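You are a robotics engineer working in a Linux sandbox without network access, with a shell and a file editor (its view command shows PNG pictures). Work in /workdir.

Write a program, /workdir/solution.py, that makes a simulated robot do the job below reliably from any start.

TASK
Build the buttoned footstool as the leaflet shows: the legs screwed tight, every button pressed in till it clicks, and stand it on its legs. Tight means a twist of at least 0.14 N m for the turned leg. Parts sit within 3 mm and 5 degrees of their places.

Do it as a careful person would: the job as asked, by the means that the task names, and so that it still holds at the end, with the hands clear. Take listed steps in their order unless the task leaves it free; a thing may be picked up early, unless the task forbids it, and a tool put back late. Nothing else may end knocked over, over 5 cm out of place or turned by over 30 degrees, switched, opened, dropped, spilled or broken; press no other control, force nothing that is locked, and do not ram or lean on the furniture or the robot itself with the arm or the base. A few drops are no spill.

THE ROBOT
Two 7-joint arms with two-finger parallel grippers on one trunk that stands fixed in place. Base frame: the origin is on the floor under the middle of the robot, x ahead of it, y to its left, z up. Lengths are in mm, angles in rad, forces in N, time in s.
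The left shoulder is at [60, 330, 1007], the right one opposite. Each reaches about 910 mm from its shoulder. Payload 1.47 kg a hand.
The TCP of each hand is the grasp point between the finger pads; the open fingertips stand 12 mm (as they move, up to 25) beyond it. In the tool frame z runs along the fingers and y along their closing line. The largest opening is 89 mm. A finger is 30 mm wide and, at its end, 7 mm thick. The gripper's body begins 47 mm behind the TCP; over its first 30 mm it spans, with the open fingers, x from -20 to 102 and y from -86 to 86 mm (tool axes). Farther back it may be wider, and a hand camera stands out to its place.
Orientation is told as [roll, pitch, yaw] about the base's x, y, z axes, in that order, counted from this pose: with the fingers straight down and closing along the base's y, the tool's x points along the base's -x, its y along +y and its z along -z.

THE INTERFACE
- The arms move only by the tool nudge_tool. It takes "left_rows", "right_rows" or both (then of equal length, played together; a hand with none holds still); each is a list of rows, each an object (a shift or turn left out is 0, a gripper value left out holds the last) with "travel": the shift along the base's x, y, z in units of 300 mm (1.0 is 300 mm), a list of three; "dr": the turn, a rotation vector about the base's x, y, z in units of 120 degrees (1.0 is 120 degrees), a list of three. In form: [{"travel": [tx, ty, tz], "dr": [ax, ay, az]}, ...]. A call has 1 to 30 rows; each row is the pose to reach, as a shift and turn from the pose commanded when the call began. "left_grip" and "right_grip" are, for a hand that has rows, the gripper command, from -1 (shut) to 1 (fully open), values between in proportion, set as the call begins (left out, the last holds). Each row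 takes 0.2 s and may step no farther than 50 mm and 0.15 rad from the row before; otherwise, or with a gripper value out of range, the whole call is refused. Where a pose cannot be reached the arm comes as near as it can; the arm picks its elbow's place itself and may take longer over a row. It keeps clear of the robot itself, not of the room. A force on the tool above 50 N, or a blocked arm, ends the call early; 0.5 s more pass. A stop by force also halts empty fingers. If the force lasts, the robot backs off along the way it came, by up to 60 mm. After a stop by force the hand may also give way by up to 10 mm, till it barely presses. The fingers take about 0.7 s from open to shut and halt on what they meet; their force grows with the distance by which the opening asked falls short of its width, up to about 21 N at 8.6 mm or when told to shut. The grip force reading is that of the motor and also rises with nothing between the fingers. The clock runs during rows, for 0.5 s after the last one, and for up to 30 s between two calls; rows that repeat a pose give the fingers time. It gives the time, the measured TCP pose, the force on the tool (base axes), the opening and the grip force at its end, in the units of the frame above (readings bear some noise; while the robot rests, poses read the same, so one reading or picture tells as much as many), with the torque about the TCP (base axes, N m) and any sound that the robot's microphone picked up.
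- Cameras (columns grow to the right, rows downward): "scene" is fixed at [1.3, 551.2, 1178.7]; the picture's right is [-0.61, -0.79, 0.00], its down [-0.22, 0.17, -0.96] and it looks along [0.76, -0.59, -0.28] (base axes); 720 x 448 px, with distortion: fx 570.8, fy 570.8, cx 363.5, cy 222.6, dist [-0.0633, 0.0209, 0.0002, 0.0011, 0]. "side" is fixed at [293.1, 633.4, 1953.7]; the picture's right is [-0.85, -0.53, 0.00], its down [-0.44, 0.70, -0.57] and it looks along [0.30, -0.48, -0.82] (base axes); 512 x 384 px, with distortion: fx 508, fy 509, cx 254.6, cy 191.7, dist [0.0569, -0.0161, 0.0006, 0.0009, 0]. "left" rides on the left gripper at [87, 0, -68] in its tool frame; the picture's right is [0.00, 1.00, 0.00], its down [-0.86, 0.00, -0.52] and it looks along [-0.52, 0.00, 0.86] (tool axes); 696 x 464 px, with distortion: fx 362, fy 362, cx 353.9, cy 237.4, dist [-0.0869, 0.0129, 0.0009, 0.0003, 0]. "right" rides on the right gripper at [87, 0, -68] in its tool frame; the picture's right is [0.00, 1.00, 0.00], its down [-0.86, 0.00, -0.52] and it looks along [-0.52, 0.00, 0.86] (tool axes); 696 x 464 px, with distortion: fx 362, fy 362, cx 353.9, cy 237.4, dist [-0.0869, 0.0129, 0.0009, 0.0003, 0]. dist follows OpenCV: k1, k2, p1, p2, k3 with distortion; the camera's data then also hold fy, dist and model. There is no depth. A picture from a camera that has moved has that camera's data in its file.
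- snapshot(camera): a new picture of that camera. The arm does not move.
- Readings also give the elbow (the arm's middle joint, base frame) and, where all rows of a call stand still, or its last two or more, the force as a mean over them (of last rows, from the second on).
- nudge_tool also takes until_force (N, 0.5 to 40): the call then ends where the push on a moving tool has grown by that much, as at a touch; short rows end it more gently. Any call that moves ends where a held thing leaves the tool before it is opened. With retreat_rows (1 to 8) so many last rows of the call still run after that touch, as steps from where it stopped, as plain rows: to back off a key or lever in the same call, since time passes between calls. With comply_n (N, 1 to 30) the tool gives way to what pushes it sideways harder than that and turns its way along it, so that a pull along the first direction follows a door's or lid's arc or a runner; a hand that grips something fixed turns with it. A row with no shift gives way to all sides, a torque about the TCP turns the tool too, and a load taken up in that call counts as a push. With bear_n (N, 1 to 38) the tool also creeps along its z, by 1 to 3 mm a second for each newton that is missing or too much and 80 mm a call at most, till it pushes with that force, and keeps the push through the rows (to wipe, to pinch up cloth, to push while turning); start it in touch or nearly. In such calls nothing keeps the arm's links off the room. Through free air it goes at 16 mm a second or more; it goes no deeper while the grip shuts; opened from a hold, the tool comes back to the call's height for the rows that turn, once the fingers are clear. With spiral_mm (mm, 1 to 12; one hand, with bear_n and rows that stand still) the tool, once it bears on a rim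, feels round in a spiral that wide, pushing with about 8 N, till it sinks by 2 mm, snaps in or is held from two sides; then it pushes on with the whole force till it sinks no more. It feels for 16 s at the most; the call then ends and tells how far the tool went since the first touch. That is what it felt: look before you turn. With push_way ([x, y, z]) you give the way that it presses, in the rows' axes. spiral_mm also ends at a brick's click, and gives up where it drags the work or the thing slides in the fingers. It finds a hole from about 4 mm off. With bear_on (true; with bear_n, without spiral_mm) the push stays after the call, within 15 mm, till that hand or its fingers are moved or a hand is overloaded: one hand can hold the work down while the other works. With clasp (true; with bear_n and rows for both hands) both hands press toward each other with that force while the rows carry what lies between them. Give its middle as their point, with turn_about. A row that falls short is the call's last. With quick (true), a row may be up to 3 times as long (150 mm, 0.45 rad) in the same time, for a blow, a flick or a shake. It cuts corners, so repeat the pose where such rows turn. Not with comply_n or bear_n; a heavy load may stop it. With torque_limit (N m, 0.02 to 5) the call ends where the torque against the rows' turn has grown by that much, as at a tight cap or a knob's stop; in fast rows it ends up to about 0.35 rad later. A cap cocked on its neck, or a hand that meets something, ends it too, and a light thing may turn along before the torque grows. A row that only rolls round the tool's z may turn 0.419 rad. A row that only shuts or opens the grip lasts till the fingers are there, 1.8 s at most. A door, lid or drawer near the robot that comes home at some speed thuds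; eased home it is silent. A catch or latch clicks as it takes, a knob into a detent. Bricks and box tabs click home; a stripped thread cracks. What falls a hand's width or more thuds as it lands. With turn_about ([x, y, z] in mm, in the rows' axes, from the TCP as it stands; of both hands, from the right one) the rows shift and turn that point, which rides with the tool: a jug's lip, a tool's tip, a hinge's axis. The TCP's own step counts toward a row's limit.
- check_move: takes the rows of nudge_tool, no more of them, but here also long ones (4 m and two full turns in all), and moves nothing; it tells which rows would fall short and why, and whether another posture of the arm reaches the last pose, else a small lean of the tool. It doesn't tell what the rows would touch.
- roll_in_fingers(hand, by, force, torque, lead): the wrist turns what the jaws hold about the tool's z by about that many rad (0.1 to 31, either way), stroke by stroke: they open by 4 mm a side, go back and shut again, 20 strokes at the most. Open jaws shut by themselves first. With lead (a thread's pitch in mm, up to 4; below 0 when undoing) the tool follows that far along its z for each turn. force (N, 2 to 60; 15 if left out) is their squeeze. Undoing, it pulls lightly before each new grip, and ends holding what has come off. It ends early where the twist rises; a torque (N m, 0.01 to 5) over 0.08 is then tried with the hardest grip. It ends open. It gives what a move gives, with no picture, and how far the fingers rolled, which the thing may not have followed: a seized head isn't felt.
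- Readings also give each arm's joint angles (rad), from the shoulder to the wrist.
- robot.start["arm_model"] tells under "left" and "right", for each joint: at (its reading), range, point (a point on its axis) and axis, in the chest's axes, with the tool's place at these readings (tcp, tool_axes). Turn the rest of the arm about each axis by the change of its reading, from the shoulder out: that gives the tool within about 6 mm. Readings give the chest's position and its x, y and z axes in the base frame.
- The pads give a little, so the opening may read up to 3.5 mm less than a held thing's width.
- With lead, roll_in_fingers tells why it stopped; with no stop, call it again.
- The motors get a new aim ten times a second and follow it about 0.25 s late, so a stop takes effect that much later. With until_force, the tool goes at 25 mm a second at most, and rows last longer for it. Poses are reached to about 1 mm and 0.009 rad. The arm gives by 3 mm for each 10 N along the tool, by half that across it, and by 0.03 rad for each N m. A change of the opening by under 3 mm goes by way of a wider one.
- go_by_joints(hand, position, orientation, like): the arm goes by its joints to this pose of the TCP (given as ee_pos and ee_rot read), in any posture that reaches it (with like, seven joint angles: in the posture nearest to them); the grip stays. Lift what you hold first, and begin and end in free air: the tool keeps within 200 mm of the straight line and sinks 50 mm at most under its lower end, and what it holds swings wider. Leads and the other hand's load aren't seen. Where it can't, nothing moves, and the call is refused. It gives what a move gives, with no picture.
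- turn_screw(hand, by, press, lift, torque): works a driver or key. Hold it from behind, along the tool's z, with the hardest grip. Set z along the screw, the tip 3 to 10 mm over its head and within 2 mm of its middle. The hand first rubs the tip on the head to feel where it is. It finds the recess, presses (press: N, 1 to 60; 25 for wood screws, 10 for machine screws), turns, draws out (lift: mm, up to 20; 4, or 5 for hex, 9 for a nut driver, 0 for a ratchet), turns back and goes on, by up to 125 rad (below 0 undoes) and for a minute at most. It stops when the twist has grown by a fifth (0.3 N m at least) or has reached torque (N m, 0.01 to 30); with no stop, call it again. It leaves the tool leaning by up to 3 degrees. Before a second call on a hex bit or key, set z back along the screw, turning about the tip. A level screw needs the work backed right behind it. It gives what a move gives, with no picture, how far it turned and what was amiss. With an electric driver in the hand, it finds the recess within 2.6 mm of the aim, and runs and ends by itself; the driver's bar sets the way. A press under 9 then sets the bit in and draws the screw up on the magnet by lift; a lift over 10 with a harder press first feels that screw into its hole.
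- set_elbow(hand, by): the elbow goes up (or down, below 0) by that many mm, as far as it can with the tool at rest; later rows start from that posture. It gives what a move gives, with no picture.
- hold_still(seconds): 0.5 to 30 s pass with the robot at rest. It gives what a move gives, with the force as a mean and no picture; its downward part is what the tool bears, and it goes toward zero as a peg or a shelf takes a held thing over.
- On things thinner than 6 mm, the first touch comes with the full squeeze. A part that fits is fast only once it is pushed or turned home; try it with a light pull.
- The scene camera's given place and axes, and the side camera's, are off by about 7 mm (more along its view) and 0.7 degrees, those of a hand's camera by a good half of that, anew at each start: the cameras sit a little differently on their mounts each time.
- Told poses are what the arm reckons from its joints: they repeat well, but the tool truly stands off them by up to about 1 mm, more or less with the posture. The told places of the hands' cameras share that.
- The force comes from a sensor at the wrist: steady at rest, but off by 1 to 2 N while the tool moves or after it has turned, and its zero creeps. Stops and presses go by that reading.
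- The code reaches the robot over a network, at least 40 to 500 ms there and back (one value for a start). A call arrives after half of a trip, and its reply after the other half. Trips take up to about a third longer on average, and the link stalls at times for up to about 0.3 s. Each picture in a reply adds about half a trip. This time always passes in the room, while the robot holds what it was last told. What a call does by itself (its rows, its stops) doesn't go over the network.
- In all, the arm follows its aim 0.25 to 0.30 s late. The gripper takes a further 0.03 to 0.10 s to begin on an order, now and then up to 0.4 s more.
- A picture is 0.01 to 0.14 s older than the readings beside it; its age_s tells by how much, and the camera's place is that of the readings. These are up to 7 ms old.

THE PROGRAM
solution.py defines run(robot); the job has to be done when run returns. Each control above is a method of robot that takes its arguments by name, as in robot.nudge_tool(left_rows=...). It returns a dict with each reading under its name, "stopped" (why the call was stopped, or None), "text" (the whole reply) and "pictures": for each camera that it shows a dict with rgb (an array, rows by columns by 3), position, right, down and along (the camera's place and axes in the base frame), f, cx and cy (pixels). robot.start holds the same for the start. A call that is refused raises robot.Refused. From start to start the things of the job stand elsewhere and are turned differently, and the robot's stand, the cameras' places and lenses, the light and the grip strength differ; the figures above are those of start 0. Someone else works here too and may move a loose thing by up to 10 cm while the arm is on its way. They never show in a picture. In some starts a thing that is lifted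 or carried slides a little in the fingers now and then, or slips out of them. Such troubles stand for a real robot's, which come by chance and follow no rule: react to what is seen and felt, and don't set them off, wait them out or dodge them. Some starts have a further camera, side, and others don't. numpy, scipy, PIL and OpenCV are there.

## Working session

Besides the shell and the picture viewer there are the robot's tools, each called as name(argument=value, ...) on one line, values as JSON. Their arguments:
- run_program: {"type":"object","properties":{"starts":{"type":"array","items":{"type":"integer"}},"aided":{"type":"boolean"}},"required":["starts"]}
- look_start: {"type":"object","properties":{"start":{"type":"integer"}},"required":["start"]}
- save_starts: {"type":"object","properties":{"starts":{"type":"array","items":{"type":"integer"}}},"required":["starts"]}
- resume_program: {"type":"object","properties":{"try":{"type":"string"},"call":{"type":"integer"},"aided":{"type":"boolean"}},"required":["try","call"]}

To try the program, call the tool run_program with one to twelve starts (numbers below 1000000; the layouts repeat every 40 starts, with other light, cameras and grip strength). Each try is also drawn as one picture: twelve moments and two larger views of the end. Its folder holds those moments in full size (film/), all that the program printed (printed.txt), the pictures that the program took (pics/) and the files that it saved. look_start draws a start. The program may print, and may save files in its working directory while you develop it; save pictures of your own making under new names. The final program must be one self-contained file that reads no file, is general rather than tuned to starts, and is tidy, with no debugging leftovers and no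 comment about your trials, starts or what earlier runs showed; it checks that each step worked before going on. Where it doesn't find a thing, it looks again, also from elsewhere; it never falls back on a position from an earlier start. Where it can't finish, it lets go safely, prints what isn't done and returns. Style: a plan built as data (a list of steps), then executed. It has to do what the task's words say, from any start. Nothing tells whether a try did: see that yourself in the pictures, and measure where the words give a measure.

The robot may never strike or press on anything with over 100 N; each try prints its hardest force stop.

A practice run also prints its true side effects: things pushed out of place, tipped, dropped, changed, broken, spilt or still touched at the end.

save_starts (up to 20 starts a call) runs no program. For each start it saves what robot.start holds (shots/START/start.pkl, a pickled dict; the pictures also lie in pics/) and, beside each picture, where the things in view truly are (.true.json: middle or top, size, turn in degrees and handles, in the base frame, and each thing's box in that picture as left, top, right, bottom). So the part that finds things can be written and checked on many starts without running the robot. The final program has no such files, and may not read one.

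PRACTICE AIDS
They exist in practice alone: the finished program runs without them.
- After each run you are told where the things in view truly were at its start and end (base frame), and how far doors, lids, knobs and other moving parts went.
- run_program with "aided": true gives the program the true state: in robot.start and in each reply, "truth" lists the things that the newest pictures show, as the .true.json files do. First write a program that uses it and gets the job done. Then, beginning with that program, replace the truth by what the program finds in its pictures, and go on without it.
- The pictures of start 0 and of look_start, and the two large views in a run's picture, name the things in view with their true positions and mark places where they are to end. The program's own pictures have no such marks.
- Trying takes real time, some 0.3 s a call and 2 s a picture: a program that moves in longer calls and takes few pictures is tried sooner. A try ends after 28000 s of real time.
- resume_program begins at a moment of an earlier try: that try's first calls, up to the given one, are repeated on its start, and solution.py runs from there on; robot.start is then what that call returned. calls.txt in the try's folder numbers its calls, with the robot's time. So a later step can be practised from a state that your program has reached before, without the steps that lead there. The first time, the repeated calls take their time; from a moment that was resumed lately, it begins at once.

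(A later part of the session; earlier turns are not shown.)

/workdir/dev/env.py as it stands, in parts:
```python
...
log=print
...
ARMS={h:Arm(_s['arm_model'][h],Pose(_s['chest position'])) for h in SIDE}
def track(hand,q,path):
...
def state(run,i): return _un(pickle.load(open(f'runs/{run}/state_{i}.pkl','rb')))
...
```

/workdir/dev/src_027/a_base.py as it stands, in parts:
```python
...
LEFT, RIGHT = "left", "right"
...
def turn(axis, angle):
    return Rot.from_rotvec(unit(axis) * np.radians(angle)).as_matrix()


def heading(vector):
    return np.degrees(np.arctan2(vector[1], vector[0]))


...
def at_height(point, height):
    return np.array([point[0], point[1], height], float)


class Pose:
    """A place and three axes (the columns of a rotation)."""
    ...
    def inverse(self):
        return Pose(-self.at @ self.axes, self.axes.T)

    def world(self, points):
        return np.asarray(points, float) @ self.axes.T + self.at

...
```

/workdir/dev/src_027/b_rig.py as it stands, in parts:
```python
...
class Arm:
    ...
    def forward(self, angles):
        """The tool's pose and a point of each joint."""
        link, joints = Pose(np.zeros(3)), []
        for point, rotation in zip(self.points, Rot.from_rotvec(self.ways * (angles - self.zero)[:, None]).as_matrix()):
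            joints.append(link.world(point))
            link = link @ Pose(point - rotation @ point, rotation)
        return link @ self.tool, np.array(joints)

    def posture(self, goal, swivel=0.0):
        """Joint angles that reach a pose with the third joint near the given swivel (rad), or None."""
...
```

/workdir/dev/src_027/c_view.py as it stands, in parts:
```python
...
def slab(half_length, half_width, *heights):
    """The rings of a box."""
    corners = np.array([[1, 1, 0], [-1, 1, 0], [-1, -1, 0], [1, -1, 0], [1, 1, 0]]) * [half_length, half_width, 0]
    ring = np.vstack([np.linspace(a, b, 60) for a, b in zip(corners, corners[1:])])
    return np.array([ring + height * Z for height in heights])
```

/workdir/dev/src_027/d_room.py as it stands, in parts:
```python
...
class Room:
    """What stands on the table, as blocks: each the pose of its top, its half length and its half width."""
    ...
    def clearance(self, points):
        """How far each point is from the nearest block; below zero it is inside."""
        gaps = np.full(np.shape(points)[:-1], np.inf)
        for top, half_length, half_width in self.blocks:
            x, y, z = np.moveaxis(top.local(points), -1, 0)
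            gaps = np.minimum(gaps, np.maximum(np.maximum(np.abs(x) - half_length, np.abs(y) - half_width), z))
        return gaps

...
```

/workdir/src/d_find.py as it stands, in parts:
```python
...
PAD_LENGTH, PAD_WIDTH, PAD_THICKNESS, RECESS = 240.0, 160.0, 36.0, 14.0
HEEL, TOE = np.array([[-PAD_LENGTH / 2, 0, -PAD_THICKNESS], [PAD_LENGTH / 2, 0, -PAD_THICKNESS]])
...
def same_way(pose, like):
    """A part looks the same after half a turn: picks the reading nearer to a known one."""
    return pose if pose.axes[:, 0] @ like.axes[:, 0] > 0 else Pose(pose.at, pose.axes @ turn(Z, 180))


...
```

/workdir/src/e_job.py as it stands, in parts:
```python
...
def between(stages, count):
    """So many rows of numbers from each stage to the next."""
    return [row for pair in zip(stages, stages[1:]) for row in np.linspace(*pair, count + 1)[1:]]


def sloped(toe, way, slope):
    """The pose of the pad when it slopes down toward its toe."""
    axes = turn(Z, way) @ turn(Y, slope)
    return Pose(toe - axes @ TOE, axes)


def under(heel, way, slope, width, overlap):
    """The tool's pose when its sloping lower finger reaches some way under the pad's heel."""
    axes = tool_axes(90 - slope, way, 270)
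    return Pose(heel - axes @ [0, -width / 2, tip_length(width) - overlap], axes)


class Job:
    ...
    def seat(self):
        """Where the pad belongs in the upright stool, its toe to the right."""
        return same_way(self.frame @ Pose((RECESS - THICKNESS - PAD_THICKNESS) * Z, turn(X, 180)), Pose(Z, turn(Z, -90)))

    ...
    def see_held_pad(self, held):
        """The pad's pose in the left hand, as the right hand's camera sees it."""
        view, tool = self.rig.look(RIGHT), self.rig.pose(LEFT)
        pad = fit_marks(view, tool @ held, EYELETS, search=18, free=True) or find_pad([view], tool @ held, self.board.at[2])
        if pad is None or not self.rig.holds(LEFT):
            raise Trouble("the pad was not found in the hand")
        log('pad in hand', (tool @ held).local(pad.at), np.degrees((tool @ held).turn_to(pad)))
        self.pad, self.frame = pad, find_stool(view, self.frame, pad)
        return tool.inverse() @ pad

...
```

View /workdir/runs/028_start44/film.png

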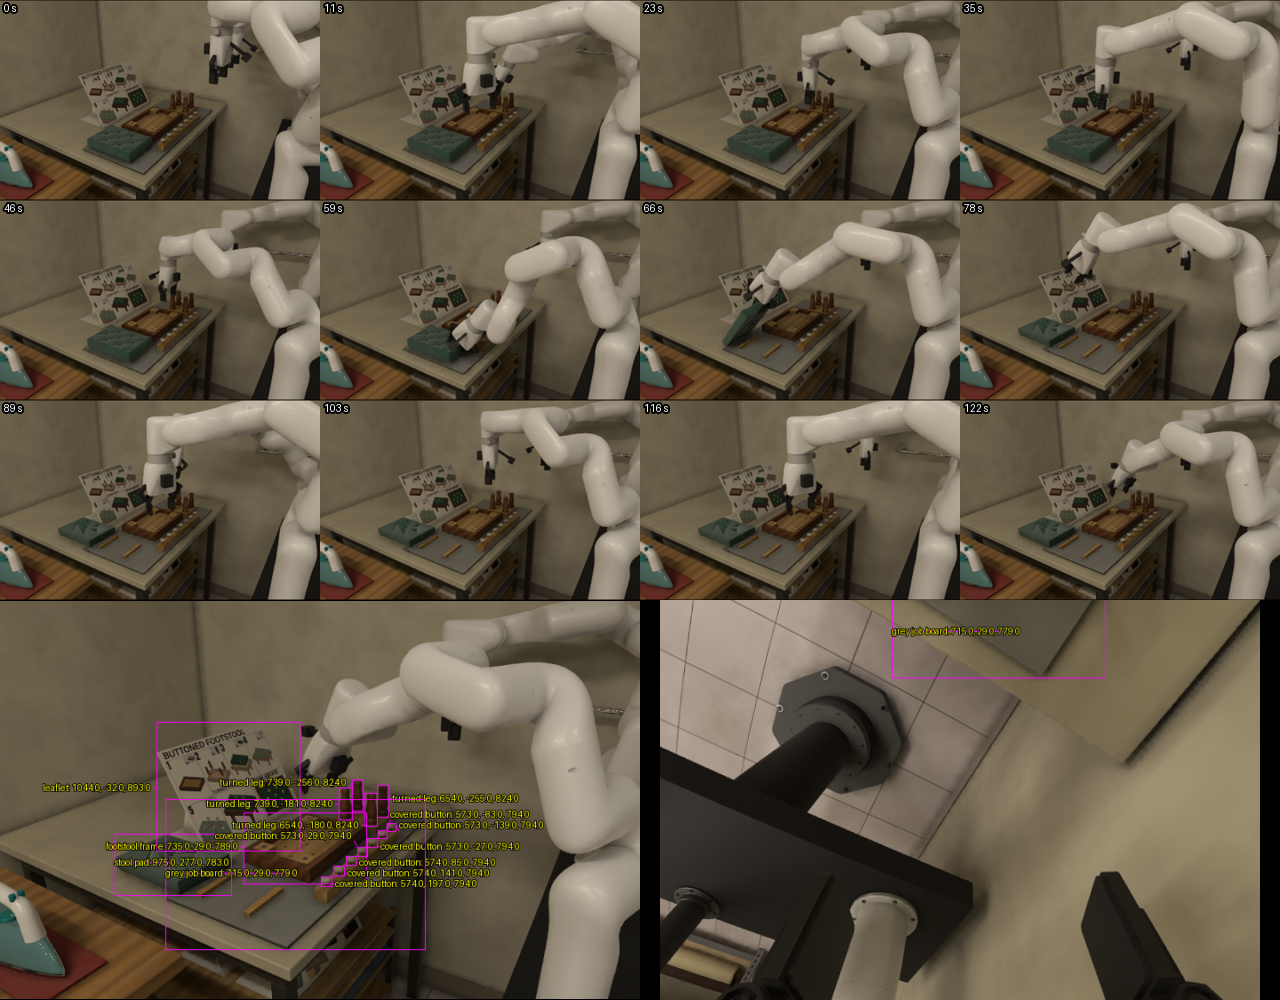

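```bash
cd /workdir && grep -E '^(309|310|312) ' runs/027_start46/log.txt | cut -c1-200; grep -A22 'STEP 12' runs/027_start44/log.txt | grep -E '^[0-9]+ nudge L' | tail -4| cut -c1-200; cat > dev/t21.py <<'EOF'
exec(open('/workdir/dev/env.py').read())
held=under(HEEL,0,0,PAD_THICKNESS,34).inverse()
def byheel(x,y,z,way,slope):
    axes=turn(Z,way)@turn(Y,slope); return Pose(np.array([x,y,z])-axes@HEEL,axes)
for name,mid in [('old',None),('A',(-40,50,45,-40,14)),('B',(-60,30,35,-35,22)),('C',(-80,20,45,-30,14)),('D',(-100,0,45,0,14)),('E',(-80,40,35,-45,22)),('F',(-120,30,35,-35,22))]:
  for fx,fy in ((723,-35),(752,35)):
    pad=np.array([fx+10,fy+260]); seat=np.array([fx-29,fy-51])
    h0=[pad[0]+126-148,pad[1],958,0,52]; end=[seat[0],seat[1]+130,1003,-90,14]
    if mid is None: st=[h0,np.add(h0,[0,0,176,0,0]),end]
    else: st=[h0,np.add(h0,[0,0,15,0,0]),[h0[0]+mid[0],h0[1]+mid[1],h0[2]+mid[2],mid[3],mid[4]],end]
    pads=[byheel(*r) for r in between(st,15)]
    q=ARMS[LEFT].posture(byheel(*h0)@held.inverse(),-0.3)
    out=track(LEFT,q,[p@held.inverse() for p in pads])
    Q=np.array([o[0] for o in out]); el=np.array([o[1][3] for o in out])
    room=Room([(Pose([*seat,899]),100,140)])
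    cl=min(room.clearance(p.world(slab(120,80,-36)[0])).min() for p in pads)
    print(name,'q3',Q[:,2].min().round(2),Q[:,2].max().round(2),'min|q6|',np.abs(Q[:,5]).min().round(2),'end',Q[-1],'ey',el[:,1].min().round(),el[:,1].max().round(),'maxdq',np.abs(np.diff(Q,axis=0)).max().round(2),'clear',round(cl))
print(ARMS[LEFT].low,ARMS[LEFT].high)
EOF
python3 dev/t21.py
```

```text
309 nudge L t 596.0 [739.1, 243.1, 966.2] F [0.7, 0.5, 1.0] T [0.0, -0.26, 0.06] w 36.1 g 28.2 q [0.2, 0.4, -0.1, 1.9, -0.2, 0.2, 1.8] ey 304
310 nudge L t 599.6 [738.5, 243.3, 1115.9] F [0.2, 0.0, -1.8] T [0.01, 0.1, 0.0] w 37.5 g 27.6 q [0.2, 0.2, -0.0, 1.6, -0.1, 0.7, 1.7] ey 311
312 nudge L t 606.3 [698.0, 61.0, 996.1] F [0.4, 0.3, -1.2] T [0.21, 0.01, -0.03] w 36.3 g 28.1 q [-0.2, 0.8, 0.4, 1.3, 1.2, 1.3, -0.4] ey 351
300 nudge L t 609.5 [751.8, 289.5, 968.4] F [-0.2, -0.2, -0.6] T [0.0, -0.04, 0.0] w 56.2 g 0.3 q [0.4, 0.4, -0.3, 1.8, 0.2, 0.3, 1.5] ey 288
301 nudge L t 610.8 [745.3, 289.4, 966.4] F [-0.5, 0.1, -0.3] T [-0.02, -0.03, -0.01] w 43.9 g 0.4 q [0.4, 0.4, -0.3, 1.8, 0.2, 0.3, 1.5] ey 288
302 nudge L t 612.0 [741.8, 289.6, 965.2] F [0.6, 0.2, 1.0] T [0.18, -0.4, -0.01] w 36.0 g 27.5 q [0.4, 0.4, -0.3, 1.9, 0.2, 0.2, 1.5] ey 289
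303 nudge L t 615.6 [741.7, 289.8, 1114.6] F [0.0, -0.2, -1.7] T [0.03, 0.1, 0.01] w 36.0 g 27.9 q [0.4, 0.3, -0.4, 1.6, 0.1, 0.6, 1.6] ey 300
old q3 -0.31 0.34 min|q6| 0.28 end [-0.1   0.73  0.34  1.35  1.22  1.22 -0.41] ey 280.0 335.0 maxdq 0.27 clear 39
old q3 -0.38 0.27 min|q6| 0.3 end [-0.16  0.82  0.27  1.18  1.17  1.37 -0.37] ey 289.0 355.0 maxdq 0.23 clear 39
A q3 -0.3 1.62 min|q6| 0.01 end [-0.64  1.5   1.62  1.42 -0.33  0.83  0.31] ey 278.0 578.0 maxdq 0.3 clear 23
A q3 -0.31 1.51 min|q6| 0.0 end [-0.59  1.12  1.14  1.24  0.42  1.05 -0.11] ey 289.0 558.0 maxdq 0.25 clear 23
B q3 -0.3 1.57 min|q6| 0.02 end [-0.64  1.45  1.57  1.43 -0.24  0.82  0.26] ey 278.0 550.0 maxdq 0.28 clear 7
B q3 -0.31 1.47 min|q6| 0.0 end [-0.55  1.05  1.04  1.23  0.54  1.08 -0.16] ey 289.0 507.0 maxdq 0.21 clear 7
C q3 -0.3 1.17 min|q6| 0.04 end [ 0.12  1.25 -0.17  0.53 -1.63 -1.43  2.96] ey 278.0 523.0 maxdq 0.44 clear 22
C q3 -0.31 1.59 min|q6| 0.02 end [-0.65  1.3   1.39  1.25  0.07  1.    0.06] ey 289.0 579.0 maxdq 0.32 clear 22
D q3 -1.38 -0.27 min|q6| 0.01 end [ 0.14  1.23 -0.27  0.57 -1.51 -1.44  2.94] ey 155.0 321.0 maxdq 0.46 clear 46
D q3 -0.31 0.05 min|q6| 0.01 end [ 0.03  1.21 -0.21  0.63 -1.58 -1.47  2.89] ey 289.0 371.0 maxdq 0.4 clear 46
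E q3 -0.3 1.6 min|q6| 0.02 end [-0.63  1.27  1.4   1.43  0.1   0.81  0.08] ey 278.0 559.0 maxdq 0.32 clear 2
E q3 -0.31 0.84 min|q6| 0.09 end [-0.43  0.93  0.77  1.21  0.8   1.18 -0.27] ey 289.0 432.0 maxdq 0.23 clear 2
F q3 -0.3 1.61 min|q6| 0.01 end [-0.64  1.43  1.56  1.43 -0.21  0.82  0.25] ey 278.0 561.0 maxdq 0.38 clear 7
F q3 -0.31 1.0 min|q6| 0.0 end [-0.45  0.95  0.81  1.21  0.77  1.16 -0.26] ey 289.0 434.0 maxdq 0.28 clear 7
[-2.97 -1.94 -2.97  0.45 -2.97 -1.58 -2.97] [2.97 1.98 2.97 3.08 2.97 3.03 2.97]
```

```bash
cd /workdir && cat > dev/t21.py <<'EOF'
exec(open('/workdir/dev/env.py').read())
held=under(HEEL,0,0,PAD_THICKNESS,34).inverse()
def byheel(x,y,z,way,slope):
    axes=turn(Z,way)@turn(Y,slope); return Pose(np.array([x,y,z])-axes@HEEL,axes)
for name,mids in [('G',[(0,60,22,-45,52),(-20,90,45,-70,14)]),('H',[(10,50,22,-50,52),(0,90,45,-80,14)]),('I',[(20,60,22,-60,50),(0,90,45,-90,14)]),('J',[(20,40,22,-40,52),(20,90,45,-70,14)]),('K',[(20,90,45,-90,14)])]:
  for fx,fy,sw in ((723,-35,-0.1),(723,35,-0.3),(752,-35,-0.1),(752,35,-0.3)):
    pad=np.array([fx+10,fy+260]); seat=np.array([fx-29,fy-51])
    h0=[pad[0]+126-148,pad[1],958,0,52]; end=[seat[0],seat[1]+130,1003,-90,14]
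    st=[h0,np.add(h0,[0,0,22,0,0])]+[[h0[0]+mid[0],h0[1]+mid[1],h0[2]+mid[2],mid[3],mid[4]] for mid in mids]+[end]
    pads=[byheel(*r) for r in between(st,15)]
    q=ARMS[LEFT].posture(byheel(*h0)@held.inverse(),sw)
    out=track(LEFT,q,[p@held.inverse() for p in pads])
    Q=np.array([o[0] for o in out]); el=np.array([o[1][3] for o in out]); wr=np.array([o[1][5] for o in out])
    room=Room([(Pose([*seat,899]),100,140)])
    cl=min(room.clearance(p.world(slab(120,80,-36,0))).min() for p in pads)
    print(name,'q3',Q[:,2].min().round(2),Q[:,2].max().round(2),'min|q6|',np.abs(Q[:,5]).min().round(2),'q5max',Q[:,4].max().round(1),'end',Q[-1].round(1),'ey',el[:,1].max().round(),'ez',el[:,2].min().round(),'wy',wr[:,1].max().round(),'wz',wr[:,2].min().round(),'dq',np.abs(np.diff(Q,axis=0)).max().round(2),'clear',round(cl))
EOF
python3 dev/t21.py; python3 - <<'EOF'
import cv2,numpy as np,glob
ims=[cv2.resize(cv2.imread(f'/workdir/shots/{s}/pics/000_scene.png'),(360,224)) for s in range(12) if glob.glob(f'/workdir/shots/{s}/pics/000_scene.png')]
print(len(ims))
if len(ims)==12: cv2.imwrite('/workdir/my/scenes.png',np.vstack([np.hstack(ims[i:i+4]) for i in (0,4,8)]))
EOF
ls shots/0 shots/0/pics
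```

```text
G q3 -0.1 1.03 min|q6| 0.26 q5max 0.8 end [-0.5  0.9  1.   1.4  0.7  0.9 -0.2] ey 501.0 ez 1156.0 wy 495.0 wz 1095.0 dq 0.12 clear 12
G q3 -0.32 0.47 min|q6| 0.23 q5max 1.2 end [-0.3  0.7  0.5  1.4  1.1  1.3 -0.4] ey 450.0 ez 1193.0 wy 565.0 wz 1107.0 dq 0.12 clear 12
G q3 -0.1 1.09 min|q6| 0.3 q5max 0.7 end [-0.4  1.1  1.   1.2  0.5  1.  -0.1] ey 513.0 ez 1124.0 wy 496.0 wz 1087.0 dq 0.11 clear 12
G q3 -0.32 0.54 min|q6| 0.28 q5max 1.1 end [-0.3  0.9  0.5  1.2  1.   1.3 -0.3] ey 464.0 ez 1162.0 wy 565.0 wz 1101.0 dq 0.11 clear 12
H q3 -0.1 1.04 min|q6| 0.26 q5max 0.7 end [-0.5  1.   1.   1.4  0.7  0.9 -0.2] ey 503.0 ez 1152.0 wy 519.0 wz 1094.0 dq 0.13 clear 6
H q3 -0.32 0.52 min|q6| 0.23 q5max 1.1 end [-0.3  0.7  0.5  1.4  1.1  1.3 -0.4] ey 469.0 ez 1156.0 wy 587.0 wz 1104.0 dq 0.13 clear 6
H q3 -0.1 1.06 min|q6| 0.3 q5max 0.5 end [-0.4  1.1  1.1  1.2  0.5  1.  -0.1] ey 496.0 ez 1121.0 wy 520.0 wz 1087.0 dq 0.11 clear 6
H q3 -0.32 0.58 min|q6| 0.28 q5max 1.0 end [-0.3  0.9  0.6  1.2  1.   1.3 -0.3] ey 471.0 ez 1114.0 wy 589.0 wz 1097.0 dq 0.11 clear 6
I q3 -0.1 1.06 min|q6| 0.26 q5max 0.6 end [-0.5  1.   1.1  1.4  0.6  0.9 -0.2] ey 490.0 ez 1111.0 wy 536.0 wz 1092.0 dq 0.16 clear 10
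I q3 -0.32 0.56 min|q6| 0.23 q5max 1.0 end [-0.4  0.8  0.6  1.4  1.   1.2 -0.4] ey 468.0 ez 1078.0 wy 605.0 wz 1095.0 dq 0.16 clear 10
I q3 -0.1 1.06 min|q6| 0.3 q5max 0.5 end [-0.4  1.1  1.1  1.2  0.5  1.  -0.1] ey 474.0 ez 1067.0 wy 538.0 wz 1085.0 dq 0.14 clear 10
I q3 -0.32 1.29 min|q6| 0.28 q5max 0.7 end [-0.6  1.2  1.3  1.3  0.2  1.  -0. ] ey 483.0 ez 1027.0 wy 601.0 wz 1075.0 dq 0.23 clear 10
J q3 -0.1 1.1 min|q6| 0.26 q5max 0.7 end [-0.5  1.   1.1  1.4  0.6  0.9 -0.2] ey 510.0 ez 1145.0 wy 497.0 wz 1091.0 dq 0.1 clear 8
J q3 -0.32 0.54 min|q6| 0.23 q5max 1.1 end [-0.3  0.7  0.5  1.4  1.1  1.2 -0.4] ey 462.0 ez 1180.0 wy 565.0 wz 1106.0 dq 0.1 clear 8
J q3 -0.1 1.12 min|q6| 0.3 q5max 0.5 end [-0.4  1.1  1.1  1.2  0.5  1.  -0.1] ey 505.0 ez 1117.0 wy 498.0 wz 1085.0 dq 0.09 clear 8
J q3 -0.32 0.6 min|q6| 0.28 q5max 1.0 end [-0.3  0.9  0.6  1.2  0.9  1.2 -0.3] ey 469.0 ez 1147.0 wy 566.0 wz 1099.0 dq 0.09 clear 8
K q3 -0.1 1.36 min|q6| 0.09 q5max 0.3 end [-0.6  1.2  1.4  1.4  0.2  0.8  0. ] ey 532.0 ez 1062.0 wy 539.0 wz 1076.0 dq 0.31 clear 4
K q3 -0.32 1.2 min|q6| 0.2 q5max 1.1 end [-0.7  1.1  1.2  1.4  0.4  1.  -0.1] ey 493.0 ez 1018.0 wy 608.0 wz 1073.0 dq 0.44 clear 4
K q3 -0.1 1.38 min|q6| 0.13 q5max 0.2 end [-0.5  1.3  1.4  1.2  0.1  0.9  0.1] ey 516.0 ez 1030.0 wy 535.0 wz 1071.0 dq 0.4 clear 4
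K q3 -0.32 1.39 min|q6| 0.24 q5max 1.0 end [-0.7  1.3  1.4  1.3  0.1  1.   0.1] ey 477.0 ez 1021.0 wy 596.0 wz 1069.0 dq 0.4 clear 4
12
shots/0:
pics
start.pkl

shots/0/pics:
000_left.json
000_left.png
000_left.true.json
000_right.json
000_right.png
000_right.true.json
000_scene.json
000_scene.png
000_scene.true.json
000_side.json
000_side.png
000_side.true.json
```

View /workdir/my/scenes.png

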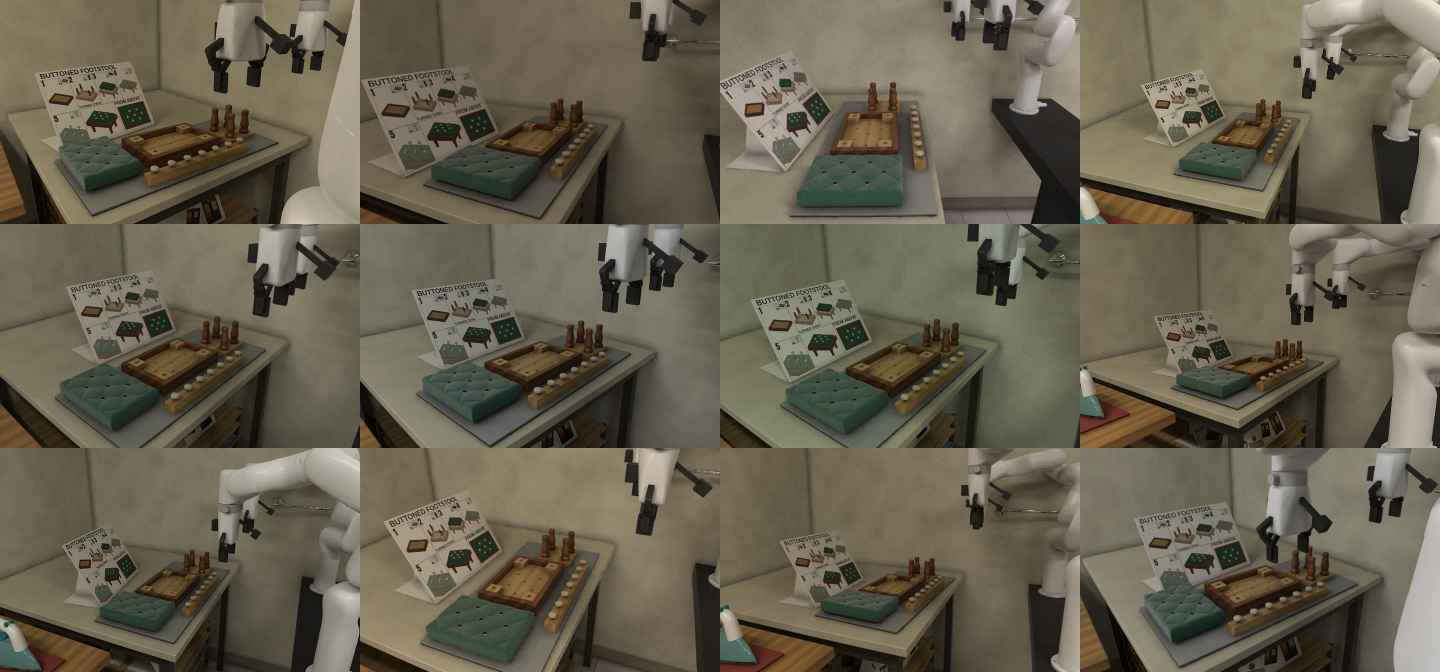

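```bash
cd /workdir && python3 - <<'EOF'
exec(open('/workdir/dev/env.py').read())
held=under(HEEL,0,0,PAD_THICKNESS,34).inverse()
def byheel(x,y,z,way,slope):
    axes=turn(Z,way)@turn(Y,slope); return Pose(np.array([x,y,z])-axes@HEEL,axes)
for sw in (-0.6,-0.9,-1.2):
 for name,mids in [('L0',[(-85,0,45,0,14)]),('L15',[(-80,25,45,-15,14)])]:
  for fx,fy,yaw in ((723,-35,3),(723,35,-3),(752,-35,3),(752,35,0)):
    pad=np.array([fx+10,fy+260]); seat=np.array([fx-29,fy-51])
    h0=[pad[0]+126-148,pad[1],958,yaw,52]; end=[seat[0],seat[1]+130,1003,-90,14]
    st=[h0,np.add(h0,[0,0,10,0,0])]+[[h0[0]+mid[0],h0[1]+mid[1],h0[2]+mid[2],mid[3]+yaw,mid[4]] for mid in mids]+[end]
    pads=[byheel(*r) for r in between(st,15)]
    toe=np.array([pad[0]+123,pad[1],769.])
    first=under(np.array([pad[0]-130,pad[1],781.]),yaw,52,80,9)
    pre=[first+h*Z for h in (60,30,0)]+[under(sloped(toe,yaw,s).world(HEEL),yaw,52,80,9) for s in np.linspace(4,52,25)]
    q=ARMS[LEFT].posture(first+90*Z,sw)
    if q is None: print('none'); continue
    out=track(LEFT,q,pre+[p@held.inverse() for p in pads])
    Q=np.array([o[0] for o in out]); el=np.array([o[1][3] for o in out]); wr=np.array([o[1][5] for o in out])
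    room=Room([(Pose([*seat,899]),100,140)])
    cl=min(room.clearance(p.world(slab(120,80,-36,0))).min() for p in pads)
    print(sw,name,'q3',Q[:,2].min().round(2),Q[:,2].max().round(2),'min|q6|',np.abs(Q[:,5]).min().round(2),'lev',Q[-16].round(1),'end',Q[-1].round(1),'ey',el[:,1].min().round(),'ez',el[:,2].min().round(),'dq',np.abs(np.diff(Q,axis=0)).max().round(2),'clear',round(cl))
EOF
```

```text
-0.6 L0 q3 -1.63 -0.15 min|q6| 0.01 lev [ 1.5  1.1 -1.6  2.4 -0.4 -0.8  2.9] end [ 0.2  1.2 -0.3  0.6 -1.4 -1.5  2.9] ey 75.0 ez 1030.0 dq 0.4 clear 46
-0.6 L0 q3 -1.22 0.04 min|q6| 0.0 lev [ 1.2 -0.1 -1.1  2.3  3.2  0.4 -1.7] end [ 0.5  0.9 -0.9  1.4  1.8  1.8 -0.5] ey 231.0 ez 1173.0 dq 0.59 clear 46
-0.6 L0 q3 -1.19 -0.2 min|q6| 0.01 lev [ 1.3  0.6 -1.2  2.4  0.1 -0.7  2.1] end [ 0.1  1.3 -0.2  0.5 -1.6 -1.4  3. ] ey 160.0 ez 1018.0 dq 0.54 clear 46
-0.6 L0 q3 -0.8 1.82 min|q6| 0.01 lev [-0.7  0.4  0.9  2.4  0.3 -0.9  1.1] end [-0.6  1.7  1.8  1.2 -0.6  1.1  0.4] ey 231.0 ez 984.0 dq 0.65 clear 46
-0.6 L15 q3 -1.13 -0.15 min|q6| 0.01 lev [ 1.   0.5 -1.1  2.4 -0.4 -1.   2.2] end [ 0.1  1.3 -0.2  0.4 -1.6 -1.4  3. ] ey 222.0 ez 1058.0 dq 0.46 clear 46
-0.6 L15 q3 -0.75 -0.15 min|q6| 0.0 lev [ 0.3 -0.  -0.4  2.3  2.4  0.5 -1. ] end [ 0.2  0.7 -0.3  1.4  1.5  1.6 -0.5] ey 249.0 ez 1197.0 dq 0.48 clear 46
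-0.6 L15 q3 -0.55 -0.15 min|q6| 0.0 lev [ 0.4  0.3 -0.3  2.4 -0.3 -0.9  1.8] end [ 0.1  1.3 -0.2  0.4 -1.6 -1.4  3. ] ey 230.0 ez 1060.0 dq 0.4 clear 46
-0.6 L15 q3 -0.8 0.46 min|q6| 0.0 lev [ 0.4  0.1 -0.4  2.2  2.5  0.5 -1.1] end [ 0.2  0.8 -0.3  1.2  1.5  1.6 -0.4] ey 231.0 ez 1168.0 dq 0.51 clear 46
-0.9 L0 q3 -0.91 -0.22 min|q6| 0.01 lev [ 1.   0.3 -0.7  2.4  0.5 -0.8  1.6] end [ 0.1  1.2 -0.2  0.5 -1.6 -1.4  3. ] ey 207.0 ez 1024.0 dq 0.51 clear 46
-0.9 L0 q3 -1.7 -0.64 min|q6| 0.01 lev [ 1.7  0.3 -1.7  2.3  3.   0.4 -1.2] end [ 0.5  0.9 -0.9  1.4  1.9  1.9 -0.5] ey 208.0 ez 1171.0 dq 0.33 clear 46
-0.9 L0 q3 -1.0 0.13 min|q6| 0.01 lev [ 0.5  0.3 -0.1  2.3  0.5 -0.9  1.4] end [ 0.1  1.3 -0.2  0.4 -1.6 -1.4  3. ] ey 177.0 ez 1059.0 dq 0.67 clear 46
-0.9 L0 q3 -1.48 -0.58 min|q6| 0.0 lev [ 1.5  0.5 -1.5  2.2  2.9  0.4 -0.9] end [ 0.4  1.  -0.9  1.2  1.9  1.8 -0.4] ey 187.0 ez 1145.0 dq 0.38 clear 46
-0.9 L15 q3 -0.91 0.4 min|q6| 0.0 lev [-0.2  0.2  0.3  2.5 -0.1 -0.9  1.6] end [ 0.1  1.3 -0.2  0.3 -1.6 -1.4  3.1] ey 207.0 ez 1051.0 dq 0.51 clear 46
-0.9 L15 q3 -1.0 -0.66 min|q6| 0.11 lev [ 0.8 -0.  -0.8  2.3  2.4  0.5 -1. ] end [ 0.4  0.8 -0.7  1.4  1.7  1.7 -0.5] ey 208.0 ez 1185.0 dq 0.26 clear 46
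-0.9 L15 q3 -1.0 1.77 min|q6| 0.01 lev [-0.8  0.5  1.   2.4  0.1 -0.8  1.1] end [-0.5  1.6  1.8  1.2 -0.5  1.   0.4] ey 177.0 ez 999.0 dq 0.73 clear 46
-0.9 L15 q3 -0.98 -0.59 min|q6| 0.11 lev [ 0.8  0.1 -0.8  2.2  2.5  0.5 -1. ] end [ 0.3  0.9 -0.6  1.2  1.7  1.7 -0.4] ey 205.0 ez 1159.0 dq 0.25 clear 46
-1.2 L0 q3 -1.61 -0.84 min|q6| 0.0 lev [ 1.7  1.  -1.6  2.2  2.8  0.3 -0.2] end [ 0.8  1.  -1.2  1.4  2.2  1.9 -0.3] ey 72.0 ez 1136.0 dq 0.39 clear 46
-1.2 L0 q3 -1.66 -0.96 min|q6| 0.18 lev [ 1.7  0.6 -1.7  2.3  2.8  0.5 -0.6] end [ 0.6  0.9 -1.   1.4  1.9  1.9 -0.4] ey 155.0 ez 1164.0 dq 0.19 clear 46
-1.2 L0 q3 -1.56 -0.93 min|q6| 0.03 lev [ 1.6  1.1 -1.5  2.1  2.7  0.3 -0.1] end [ 0.7  1.1 -1.2  1.2  2.3  1.9 -0.3] ey 69.0 ez 1112.0 dq 0.26 clear 46
-1.2 L0 q3 -1.55 -0.98 min|q6| 0.21 lev [ 1.5  0.8 -1.6  2.2  2.8  0.5 -0.4] end [ 0.5  1.  -1.   1.2  2.1  1.9 -0.4] ey 120.0 ez 1133.0 dq 0.18 clear 46
-1.2 L15 q3 -1.62 -0.84 min|q6| 0.02 lev [ 1.7  0.5 -1.6  2.3  2.7  0.6 -0.8] end [ 0.7  0.9 -0.9  1.4  2.   1.8 -0.4] ey 141.0 ez 1163.0 dq 0.35 clear 46
-1.2 L15 q3 -1.44 -0.89 min|q6| 0.29 lev [ 1.3 -0.1 -1.4  2.3  2.4  0.5 -1.1] end [ 0.5  0.9 -0.9  1.4  1.9  1.9 -0.5] ey 159.0 ez 1170.0 dq 0.17 clear 46
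-1.2 L15 q3 -1.49 -0.93 min|q6| 0.15 lev [ 1.5  0.6 -1.5  2.2  2.7  0.6 -0.6] end [ 0.6  1.  -0.9  1.2  2.   1.8 -0.3] ey 122.0 ez 1136.0 dq 0.23 clear 46
-1.2 L15 q3 -1.39 -0.86 min|q6| 0.33 lev [ 1.3  0.3 -1.4  2.2  2.5  0.7 -0.8] end [ 0.4  1.  -0.9  1.2  1.9  1.8 -0.4] ey 146.0 ez 1145.0 dq 0.16 clear 46
```

```bash
cd /workdir && python3 - <<'EOF'
exec(open('/workdir/dev/env.py').read())
import re
held=under(HEEL,0,0,PAD_THICKNESS,26).inverse()
def byheel(x,y,z,way,slope):
    axes=turn(Z,way)@turn(Y,slope); return Pose(np.array([x,y,z])-axes@HEEL,axes)
A=ARMS[LEFT]
for name,mid,sw in [('a',(-60,25,45,-20,14),-0.3),('b',(-40,40,45,-35,14),-0.3),('c',(-40,20,45,-50,14),-0.3)]:
  print(name)
  for run in sorted(glob.glob('runs/027_*')):
    L=open(run+'/log.txt').read()
    if 'STEP 12' not in L or 'pad in hand' not in L: continue
    L=L[L.index('STEP 12'):].split('\n'); l=[x for x in L if ' nudge L' in x and float(x.split(' g ')[1].split()[0])>10][0]
    n=int(l.split()[0]); q0=np.array(eval(re.search(r'q (\[.*?\])',l).group(1)))
    st=state(run[5:],12)['job']; fr=st['frame']; p=st['pad']; p=same_way(p,Pose(Z)); way=heading(p.axes[:,0])
    start=sloped(at_height(p.world(TOE+6*X),769),way,52); h0=start.world(HEEL)
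    q0=track(LEFT,q0,[(start+h*Z)@held.inverse() for h in (0,10,20)])[-1][0]
    m=byheel(*(h0+mid[:3]),way+mid[3],mid[4]); e=byheel(fr.at[0],fr.at[1]+125,1003,-90+way,14)
    q1=A.posture(m@held.inverse(),sw); q2=A.posture(e@held.inverse(),0.2)
    if q1 is None: print('none'); continue
    pads=[A.forward(q)[0]@held for q in between([q0,q1,q2],10)]
    room=Room([(Pose(at_height(fr.at,899),turn(Z,way)),100,140)])
    pts=[p.world(slab(120,80,-36,0)) for p in pads]
    print(run[-2:],q0[2:].round(1),q1[2:].round(1),'clear',round(min(room.clearance(x).min() for x in pts)),'low',[int(x[...,2].min()-769) for x in pts[1::2]],'roll',max(abs(int(np.degrees(p.axes[2,1]))) for p in pads),'slope',[int(-np.degrees(np.arcsin(p.axes[2,0]))) for p in pads[1::3]])
EOF
```

```text
a
43 [ 0.   1.8 -0.3  0.3  1.9] [-0.3  2.2  2.5  0.5 -1.1] clear -23 low [0, 3, 41, 107, 176, 221, 237, 229, 207, 175] roll 11 slope [54, 43, 24, 10, 7, 9, 13]
44 [-0.3  1.8  0.2  0.3  1.5] [-0.3  2.2  2.3  0.6 -0.9] clear -5 low [0, 4, 39, 101, 176, 212, 223, 215, 198, 175] roll 10 slope [52, 42, 25, 11, 9, 10, 13]
47 [-0.4  1.8  0.3  0.3  1.4] [-0.3  2.2  2.3  0.6 -0.9] clear -4 low [1, 7, 43, 103, 176, 212, 223, 216, 199, 175] roll 10 slope [52, 41, 24, 11, 9, 10, 13]
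48 [-0.2  1.9  0.   0.3  1.6] [-0.3  2.2  2.4  0.6 -1. ] clear -8 low [0, 2, 36, 99, 176, 213, 224, 216, 199, 175] roll 11 slope [53, 43, 25, 11, 8, 10, 13]
50 [-0.4  1.7  0.3  0.4  1.4] [-0.3  2.1  2.4  0.6 -0.9] clear -3 low [4, 12, 49, 108, 176, 214, 226, 219, 201, 175] roll 10 slope [51, 40, 24, 11, 8, 10, 13]
51 [-0.3  1.8  0.2  0.3  1.5] [-0.3  2.2  2.3  0.6 -0.9] clear -6 low [1, 6, 40, 102, 176, 211, 222, 215, 198, 175] roll 10 slope [52, 42, 24, 11, 9, 10, 13]
52 [-0.5  1.8  0.4  0.3  1.4] [-0.3  2.2  2.3  0.6 -0.9] clear -5 low [0, 5, 40, 101, 176, 210, 219, 212, 196, 175] roll 10 slope [51, 41, 24, 11, 9, 10, 13]
53 [-0.3  1.8  0.2  0.3  1.5] [-0.3  2.1  2.4  0.6 -0.9] clear -6 low [2, 8, 44, 105, 176, 214, 226, 219, 201, 175] roll 10 slope [52, 41, 24, 11, 8, 10, 13]
54 [ 0.   1.8 -0.2  0.3  1.8] [-0.3  2.2  2.4  0.5 -1. ] clear -15 low [-1, 0, 36, 101, 176, 216, 229, 222, 202, 175] roll 11 slope [54, 44, 25, 11, 8, 9, 13]
58 [-0.1  1.7 -0.1  0.3  1.8] [-0.3  2.1  2.5  0.5 -1. ] clear -15 low [2, 8, 46, 108, 176, 219, 234, 227, 206, 175] roll 11 slope [53, 42, 24, 11, 7, 9, 13]
b
43 [ 0.   1.8 -0.3  0.3  1.9] [-0.3  2.1  2.   0.8 -0.7] clear -29 low [-22, -41, -18, 58, 176, 185, 185, 182, 179, 175] roll 13 slope [58, 52, 30, 13, 13, 13, 13]
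44 [-0.3  1.8  0.2  0.3  1.5] [-0.3  2.1  1.9  0.9 -0.7] clear -18 low [-21, -36, -10, 62, 176, 180, 179, 177, 176, 175] roll 13 slope [56, 49, 29, 13, 14, 14, 13]
47 [-0.4  1.8  0.3  0.3  1.4] [-0.3  2.   1.9  0.9 -0.7] clear -18 low [-20, -33, -5, 66, 176, 180, 179, 178, 176, 175] roll 12 slope [56, 48, 29, 13, 13, 14, 13]
48 [-0.2  1.9  0.   0.3  1.6] [-0.3  2.1  1.9  0.9 -0.7] clear -20 low [-22, -40, -16, 58, 176, 180, 179, 177, 176, 175] roll 13 slope [57, 50, 30, 13, 14, 14, 13]
50 [-0.4  1.7  0.3  0.4  1.4] [-0.3  2.   1.9  0.9 -0.7] clear -18 low [-18, -28, 0, 70, 176, 181, 181, 179, 177, 175] roll 12 slope [55, 47, 28, 13, 13, 13, 13]
51 [-0.3  1.8  0.2  0.3  1.5] [-0.3  2.1  1.9  0.9 -0.7] clear -19 low [-20, -35, -9, 63, 176, 180, 179, 177, 176, 175] roll 12 slope [56, 49, 29, 13, 14, 14, 13]
52 [-0.5  1.8  0.4  0.3  1.4] [-0.3  2.1  1.9  0.9 -0.7] clear -20 low [-21, -33, -5, 66, 176, 179, 178, 176, 175, 175] roll 12 slope [55, 47, 28, 13, 14, 14, 13]
53 [-0.3  1.8  0.2  0.3  1.5] [-0.3  2.   1.9  0.9 -0.7] clear -20 low [-19, -33, -6, 65, 176, 181, 181, 179, 177, 175] roll 12 slope [56, 48, 29, 13, 13, 13, 13]
54 [ 0.   1.8 -0.2  0.3  1.8] [-0.3  2.1  2.   0.8 -0.7] clear -23 low [-23, -43, -21, 54, 176, 182, 182, 179, 177, 175] roll 13 slope [58, 52, 30, 13, 13, 13, 13]
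58 [-0.1  1.7 -0.1  0.3  1.8] [-0.3  2.   2.   0.8 -0.7] clear -23 low [-19, -36, -11, 62, 176, 184, 185, 182, 179, 175] roll 13 slope [57, 50, 30, 13, 13, 13, 13]
c
43 [ 0.   1.8 -0.3  0.3  1.9] [-0.3  2.   1.8  1.  -0.6] clear -50 low [-37, -71, -55, 27, 176, 170, 166, 166, 169, 175] roll 16 slope [61, 58, 33, 14, 15, 15, 13]
44 [-0.3  1.8  0.2  0.3  1.5] [-0.3  2.   1.7  1.1 -0.6] clear -47 low [-35, -62, -40, 39, 176, 169, 165, 164, 167, 175] roll 15 slope [59, 53, 31, 14, 15, 15, 13]
47 [-0.4  1.8  0.3  0.3  1.4] [-0.3  1.9  1.7  1.2 -0.6] clear -47 low [-34, -58, -35, 44, 176, 169, 165, 164, 167, 175] roll 14 slope [58, 52, 31, 14, 15, 15, 13]
48 [-0.2  1.9  0.   0.3  1.6] [-0.3  2.   1.7  1.1 -0.6] clear -47 low [-36, -66, -47, 33, 176, 169, 165, 164, 167, 175] roll 15 slope [60, 55, 32, 14, 15, 15, 13]
50 [-0.4  1.7  0.3  0.4  1.4] [-0.3  1.9  1.7  1.1 -0.6] clear -49 low [-32, -54, -31, 47, 176, 169, 165, 164, 168, 175] roll 14 slope [58, 51, 30, 14, 15, 14, 13]
51 [-0.3  1.8  0.2  0.3  1.5] [-0.3  1.9  1.7  1.1 -0.6] clear -48 low [-35, -61, -39, 40, 176, 169, 165, 164, 167, 175] roll 15 slope [59, 53, 31, 14, 15, 15, 13]
52 [-0.5  1.8  0.4  0.3  1.4] [-0.3  1.9  1.7  1.2 -0.6] clear -51 low [-34, -57, -33, 45, 176, 169, 165, 164, 167, 175] roll 14 slope [58, 52, 30, 14, 15, 15, 13]
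53 [-0.3  1.8  0.2  0.3  1.5] [-0.3  1.9  1.7  1.1 -0.6] clear -48 low [-34, -59, -37, 41, 176, 169, 165, 164, 168, 175] roll 15 slope [59, 53, 31, 14, 15, 15, 13]
54 [ 0.   1.8 -0.2  0.3  1.8] [-0.3  2.   1.7  1.1 -0.6] clear -46 low [-38, -72, -56, 27, 176, 169, 165, 165, 168, 175] roll 16 slope [61, 57, 33, 14, 15, 15, 13]
58 [-0.1  1.7 -0.1  0.3  1.8] [-0.3  1.9  1.8  1.1 -0.6] clear -47 low [-35, -65, -47, 34, 176, 170, 166, 166, 169, 175] roll 15 slope [60, 56, 32, 14, 15, 15, 13]
```

```bash
cd /workdir && for r in runs/017_* runs/020_* runs/027_*; do echo ${r#runs/} $(grep 'pad in hand' $r/log.txt | head -2 | cut -c17-); done | awk 'NF>1'; for r in runs/027_*; do echo ${r#runs/} $(grep '# in hand' $r/log.txt | cut -d']' -f1 | cut -c14-); done
```

```text
017_start10 [ 1.26 -0.48 -0.12] [-0.37 -0.19 0.2 ]
017_start11 [-0.87 -1.23 -2.03] [-0.35 0.3 -0.06]
017_start12 [ 1.85 0.38 -0.33] [ 0.24 -0.14 0.12]
017_start2 [ 4.05 -0.31 2.41] [-0.18 -0.15 0.32]
017_start3 [-1.42 -0.3 -0.95] [-0.23 -0.15 0.06]
017_start4 [ 3.6 2.43 -0.31] [-0.65 0.08 0.4 ]
017_start6 [ 1.79 -1.38 0.51] [-0.57 -0.22 -0.35]
017_start7 [1.76 0.96 0.11] [-0.31 0.1 -0.05]
017_start8 [1.61 0.12 0.19] [-0.77 -0.3 0.46]
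020_start1 [ 0.6 1.53 -0.87] [-0.74 0.02 0.17] [-0.1 0.16 0.2 ] [ 0.12 0. -0.03]
020_start14 [-0.21 -1.08 -0.92] [-0.82 -0.16 -0.78] [-0.03 0.91 1.23] [ 0.46 -0.53 0.41]
020_start15 [-1.54 -1.68 -1.53] [-0.22 0.1 0.45] [ 0.17 -0.01 0.38] [ 0.19 -0.32 0.06]
020_start16 [-0.12 -0.29 -2.12] [-0.06 0.01 0.44] [-0.45 0.26 0.84] [ 0.05 -0.17 0.02]
020_start17 [1. 0.98 0.66] [-0.56 0.15 0.16] [ 0.09 -0.26 -0.24] [ 0. 0.02 -0.01]
020_start5 [-1.55 2.03 0.45] [-0.1 -0.22 0.35] [-0.25 -0.41 -0.36] [-0.07 0.15 0.15]
020_start9 [-0.01 -1. -1.76] [-0.05 0.22 0.02] [ 0.01 -0.11 0.35] [ 0.32 -0.3 -0.14]
027_start43 [-0.91 -1.67 -0.31] [0.19 0.28 0.03] [-0.64 0.23 0.63] [0.09 0.1 0.06]
027_start44 [ 0.21 -0.94 -0.92] [-0.63 0.18 -0.23] [0.06 0.33 0.15] [-0.06 0.07 -0.01]
027_start47 [ 1.24 -3.9 1.43] [-0.71 -0.1 -0.55] [-0.64 0.45 0.53] [-0.03 -0.05 0.03]
027_start48 [-0.2 0.22 -0.18] [-0.84 0.13 -0.05] [-0.3 -0.14 0.21] [ 0.17 -0.19 0.03]
027_start50 [0.06 0.54 0.48] [-1.07 -0.01 0.09] [-0.22 0.07 -0.3 ] [0.25 0.04 0.05]
027_start51 [-0.22 0.1 -1.37] [-0.22 -0.09 0.13] [-0.11 0.22 0.74] [ 0.07 0.05 -0.09]
027_start52 [ 0.65 1.11 -1.56] [ 0.11 -0.17 0.01] [-0.49 0.3 -0.14] [-0.04 0.23 0.04]
027_start53 [ 0.35 -1.79 -0.66] [-0.31 -0.09 0.09] [-0.19 0.8 0.1 ] [0.14 0.05 0. ]
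027_start54 [ 1.17 -1.8 -1.89] [ 0.05 -0.09 -0.53] [-0.25 -0.12 0.56] [-0.33 -0.47 -0.06]
027_start58 [ 1.03 0.08 -0.01] [-0.24 0.1 0.23] [-0.72 0.23 -0.05] [ 0.24 -0.12 0. ]
027_start43 [-0.11 -0.42 -0.92 [ 0.36 -0.27 -0.06 [ 0.07 -0.33 -1.02 [-0.47 0.4 -0.59 [-0.56 -0.43 -0.45
027_start44 [-1.1 -0.36 -0.12 [-0.86 -0.05 -0.02 [-0.17 -0.29 -0.13 [-1.47 1.33 0.22
027_start46 [ 0.36 -0.85 -2.57 [ 1.01 -0.9 -0.6 [ 0.7 -0.21 -0.55 [ 0.37 -0.48 -0.63 [ 0.26 -0.01 -0.11
027_start47 [-0.51 0.13 -0.73 [ 6.56 2.12 -2.47 [ 2.4 1.82 -1.57 [ 0.66 -0.59 -0.19 [-0.19 0.24 0.39
027_start48 [-0.75 0.04 -1.4 [-0.21 -0.58 0.75 [-0.21 -0.36 0.87 [-0.15 0.15 0.31
027_start50 [0.76 0.44 0.18 [-1.68 -0.05 0.86 [-0.17 0.64 0.12 [-0.59 0.02 0.5
027_start51 [0.02 0.08 0. [-0.8 0.18 -0.14 [ 0.3 0.66 -0.3 [-0.91 1.04 0.55
027_start52 [-0.83 -1.12 -0.35 [-1.28 -0.78 -0.15 [-0.36 -1.87 -1.64 [-0.42 -1.39 0.02
027_start53 [-0.1 0.67 0.25 [-0.85 -0.03 0.21 [-0.11 0. 0.02 [-0.31 0.54 -0.15
027_start54 [-0.91 -0.3 0.02 [-0.29 0.35 0.02 [-0.83 -0.22 -0.23 [ 0.65 0.11 -0.19 [-0.02 -0.11 0.45 [-0.38 0.13 -0.13
027_start58 [-0.46 -0.46 -0.22 [-0.22 -0.44 0.38 [ 0.26 0.37 -0.83 [ 0.04 -0.45 -0.89 [-0. 0.62 0.9 [-0.58 0.1 -0.11
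027_start59 [-0.52 -0.28 -0.71 [ 2.61 -0.06 -5.24 [-0.31 0.22 0.2
```

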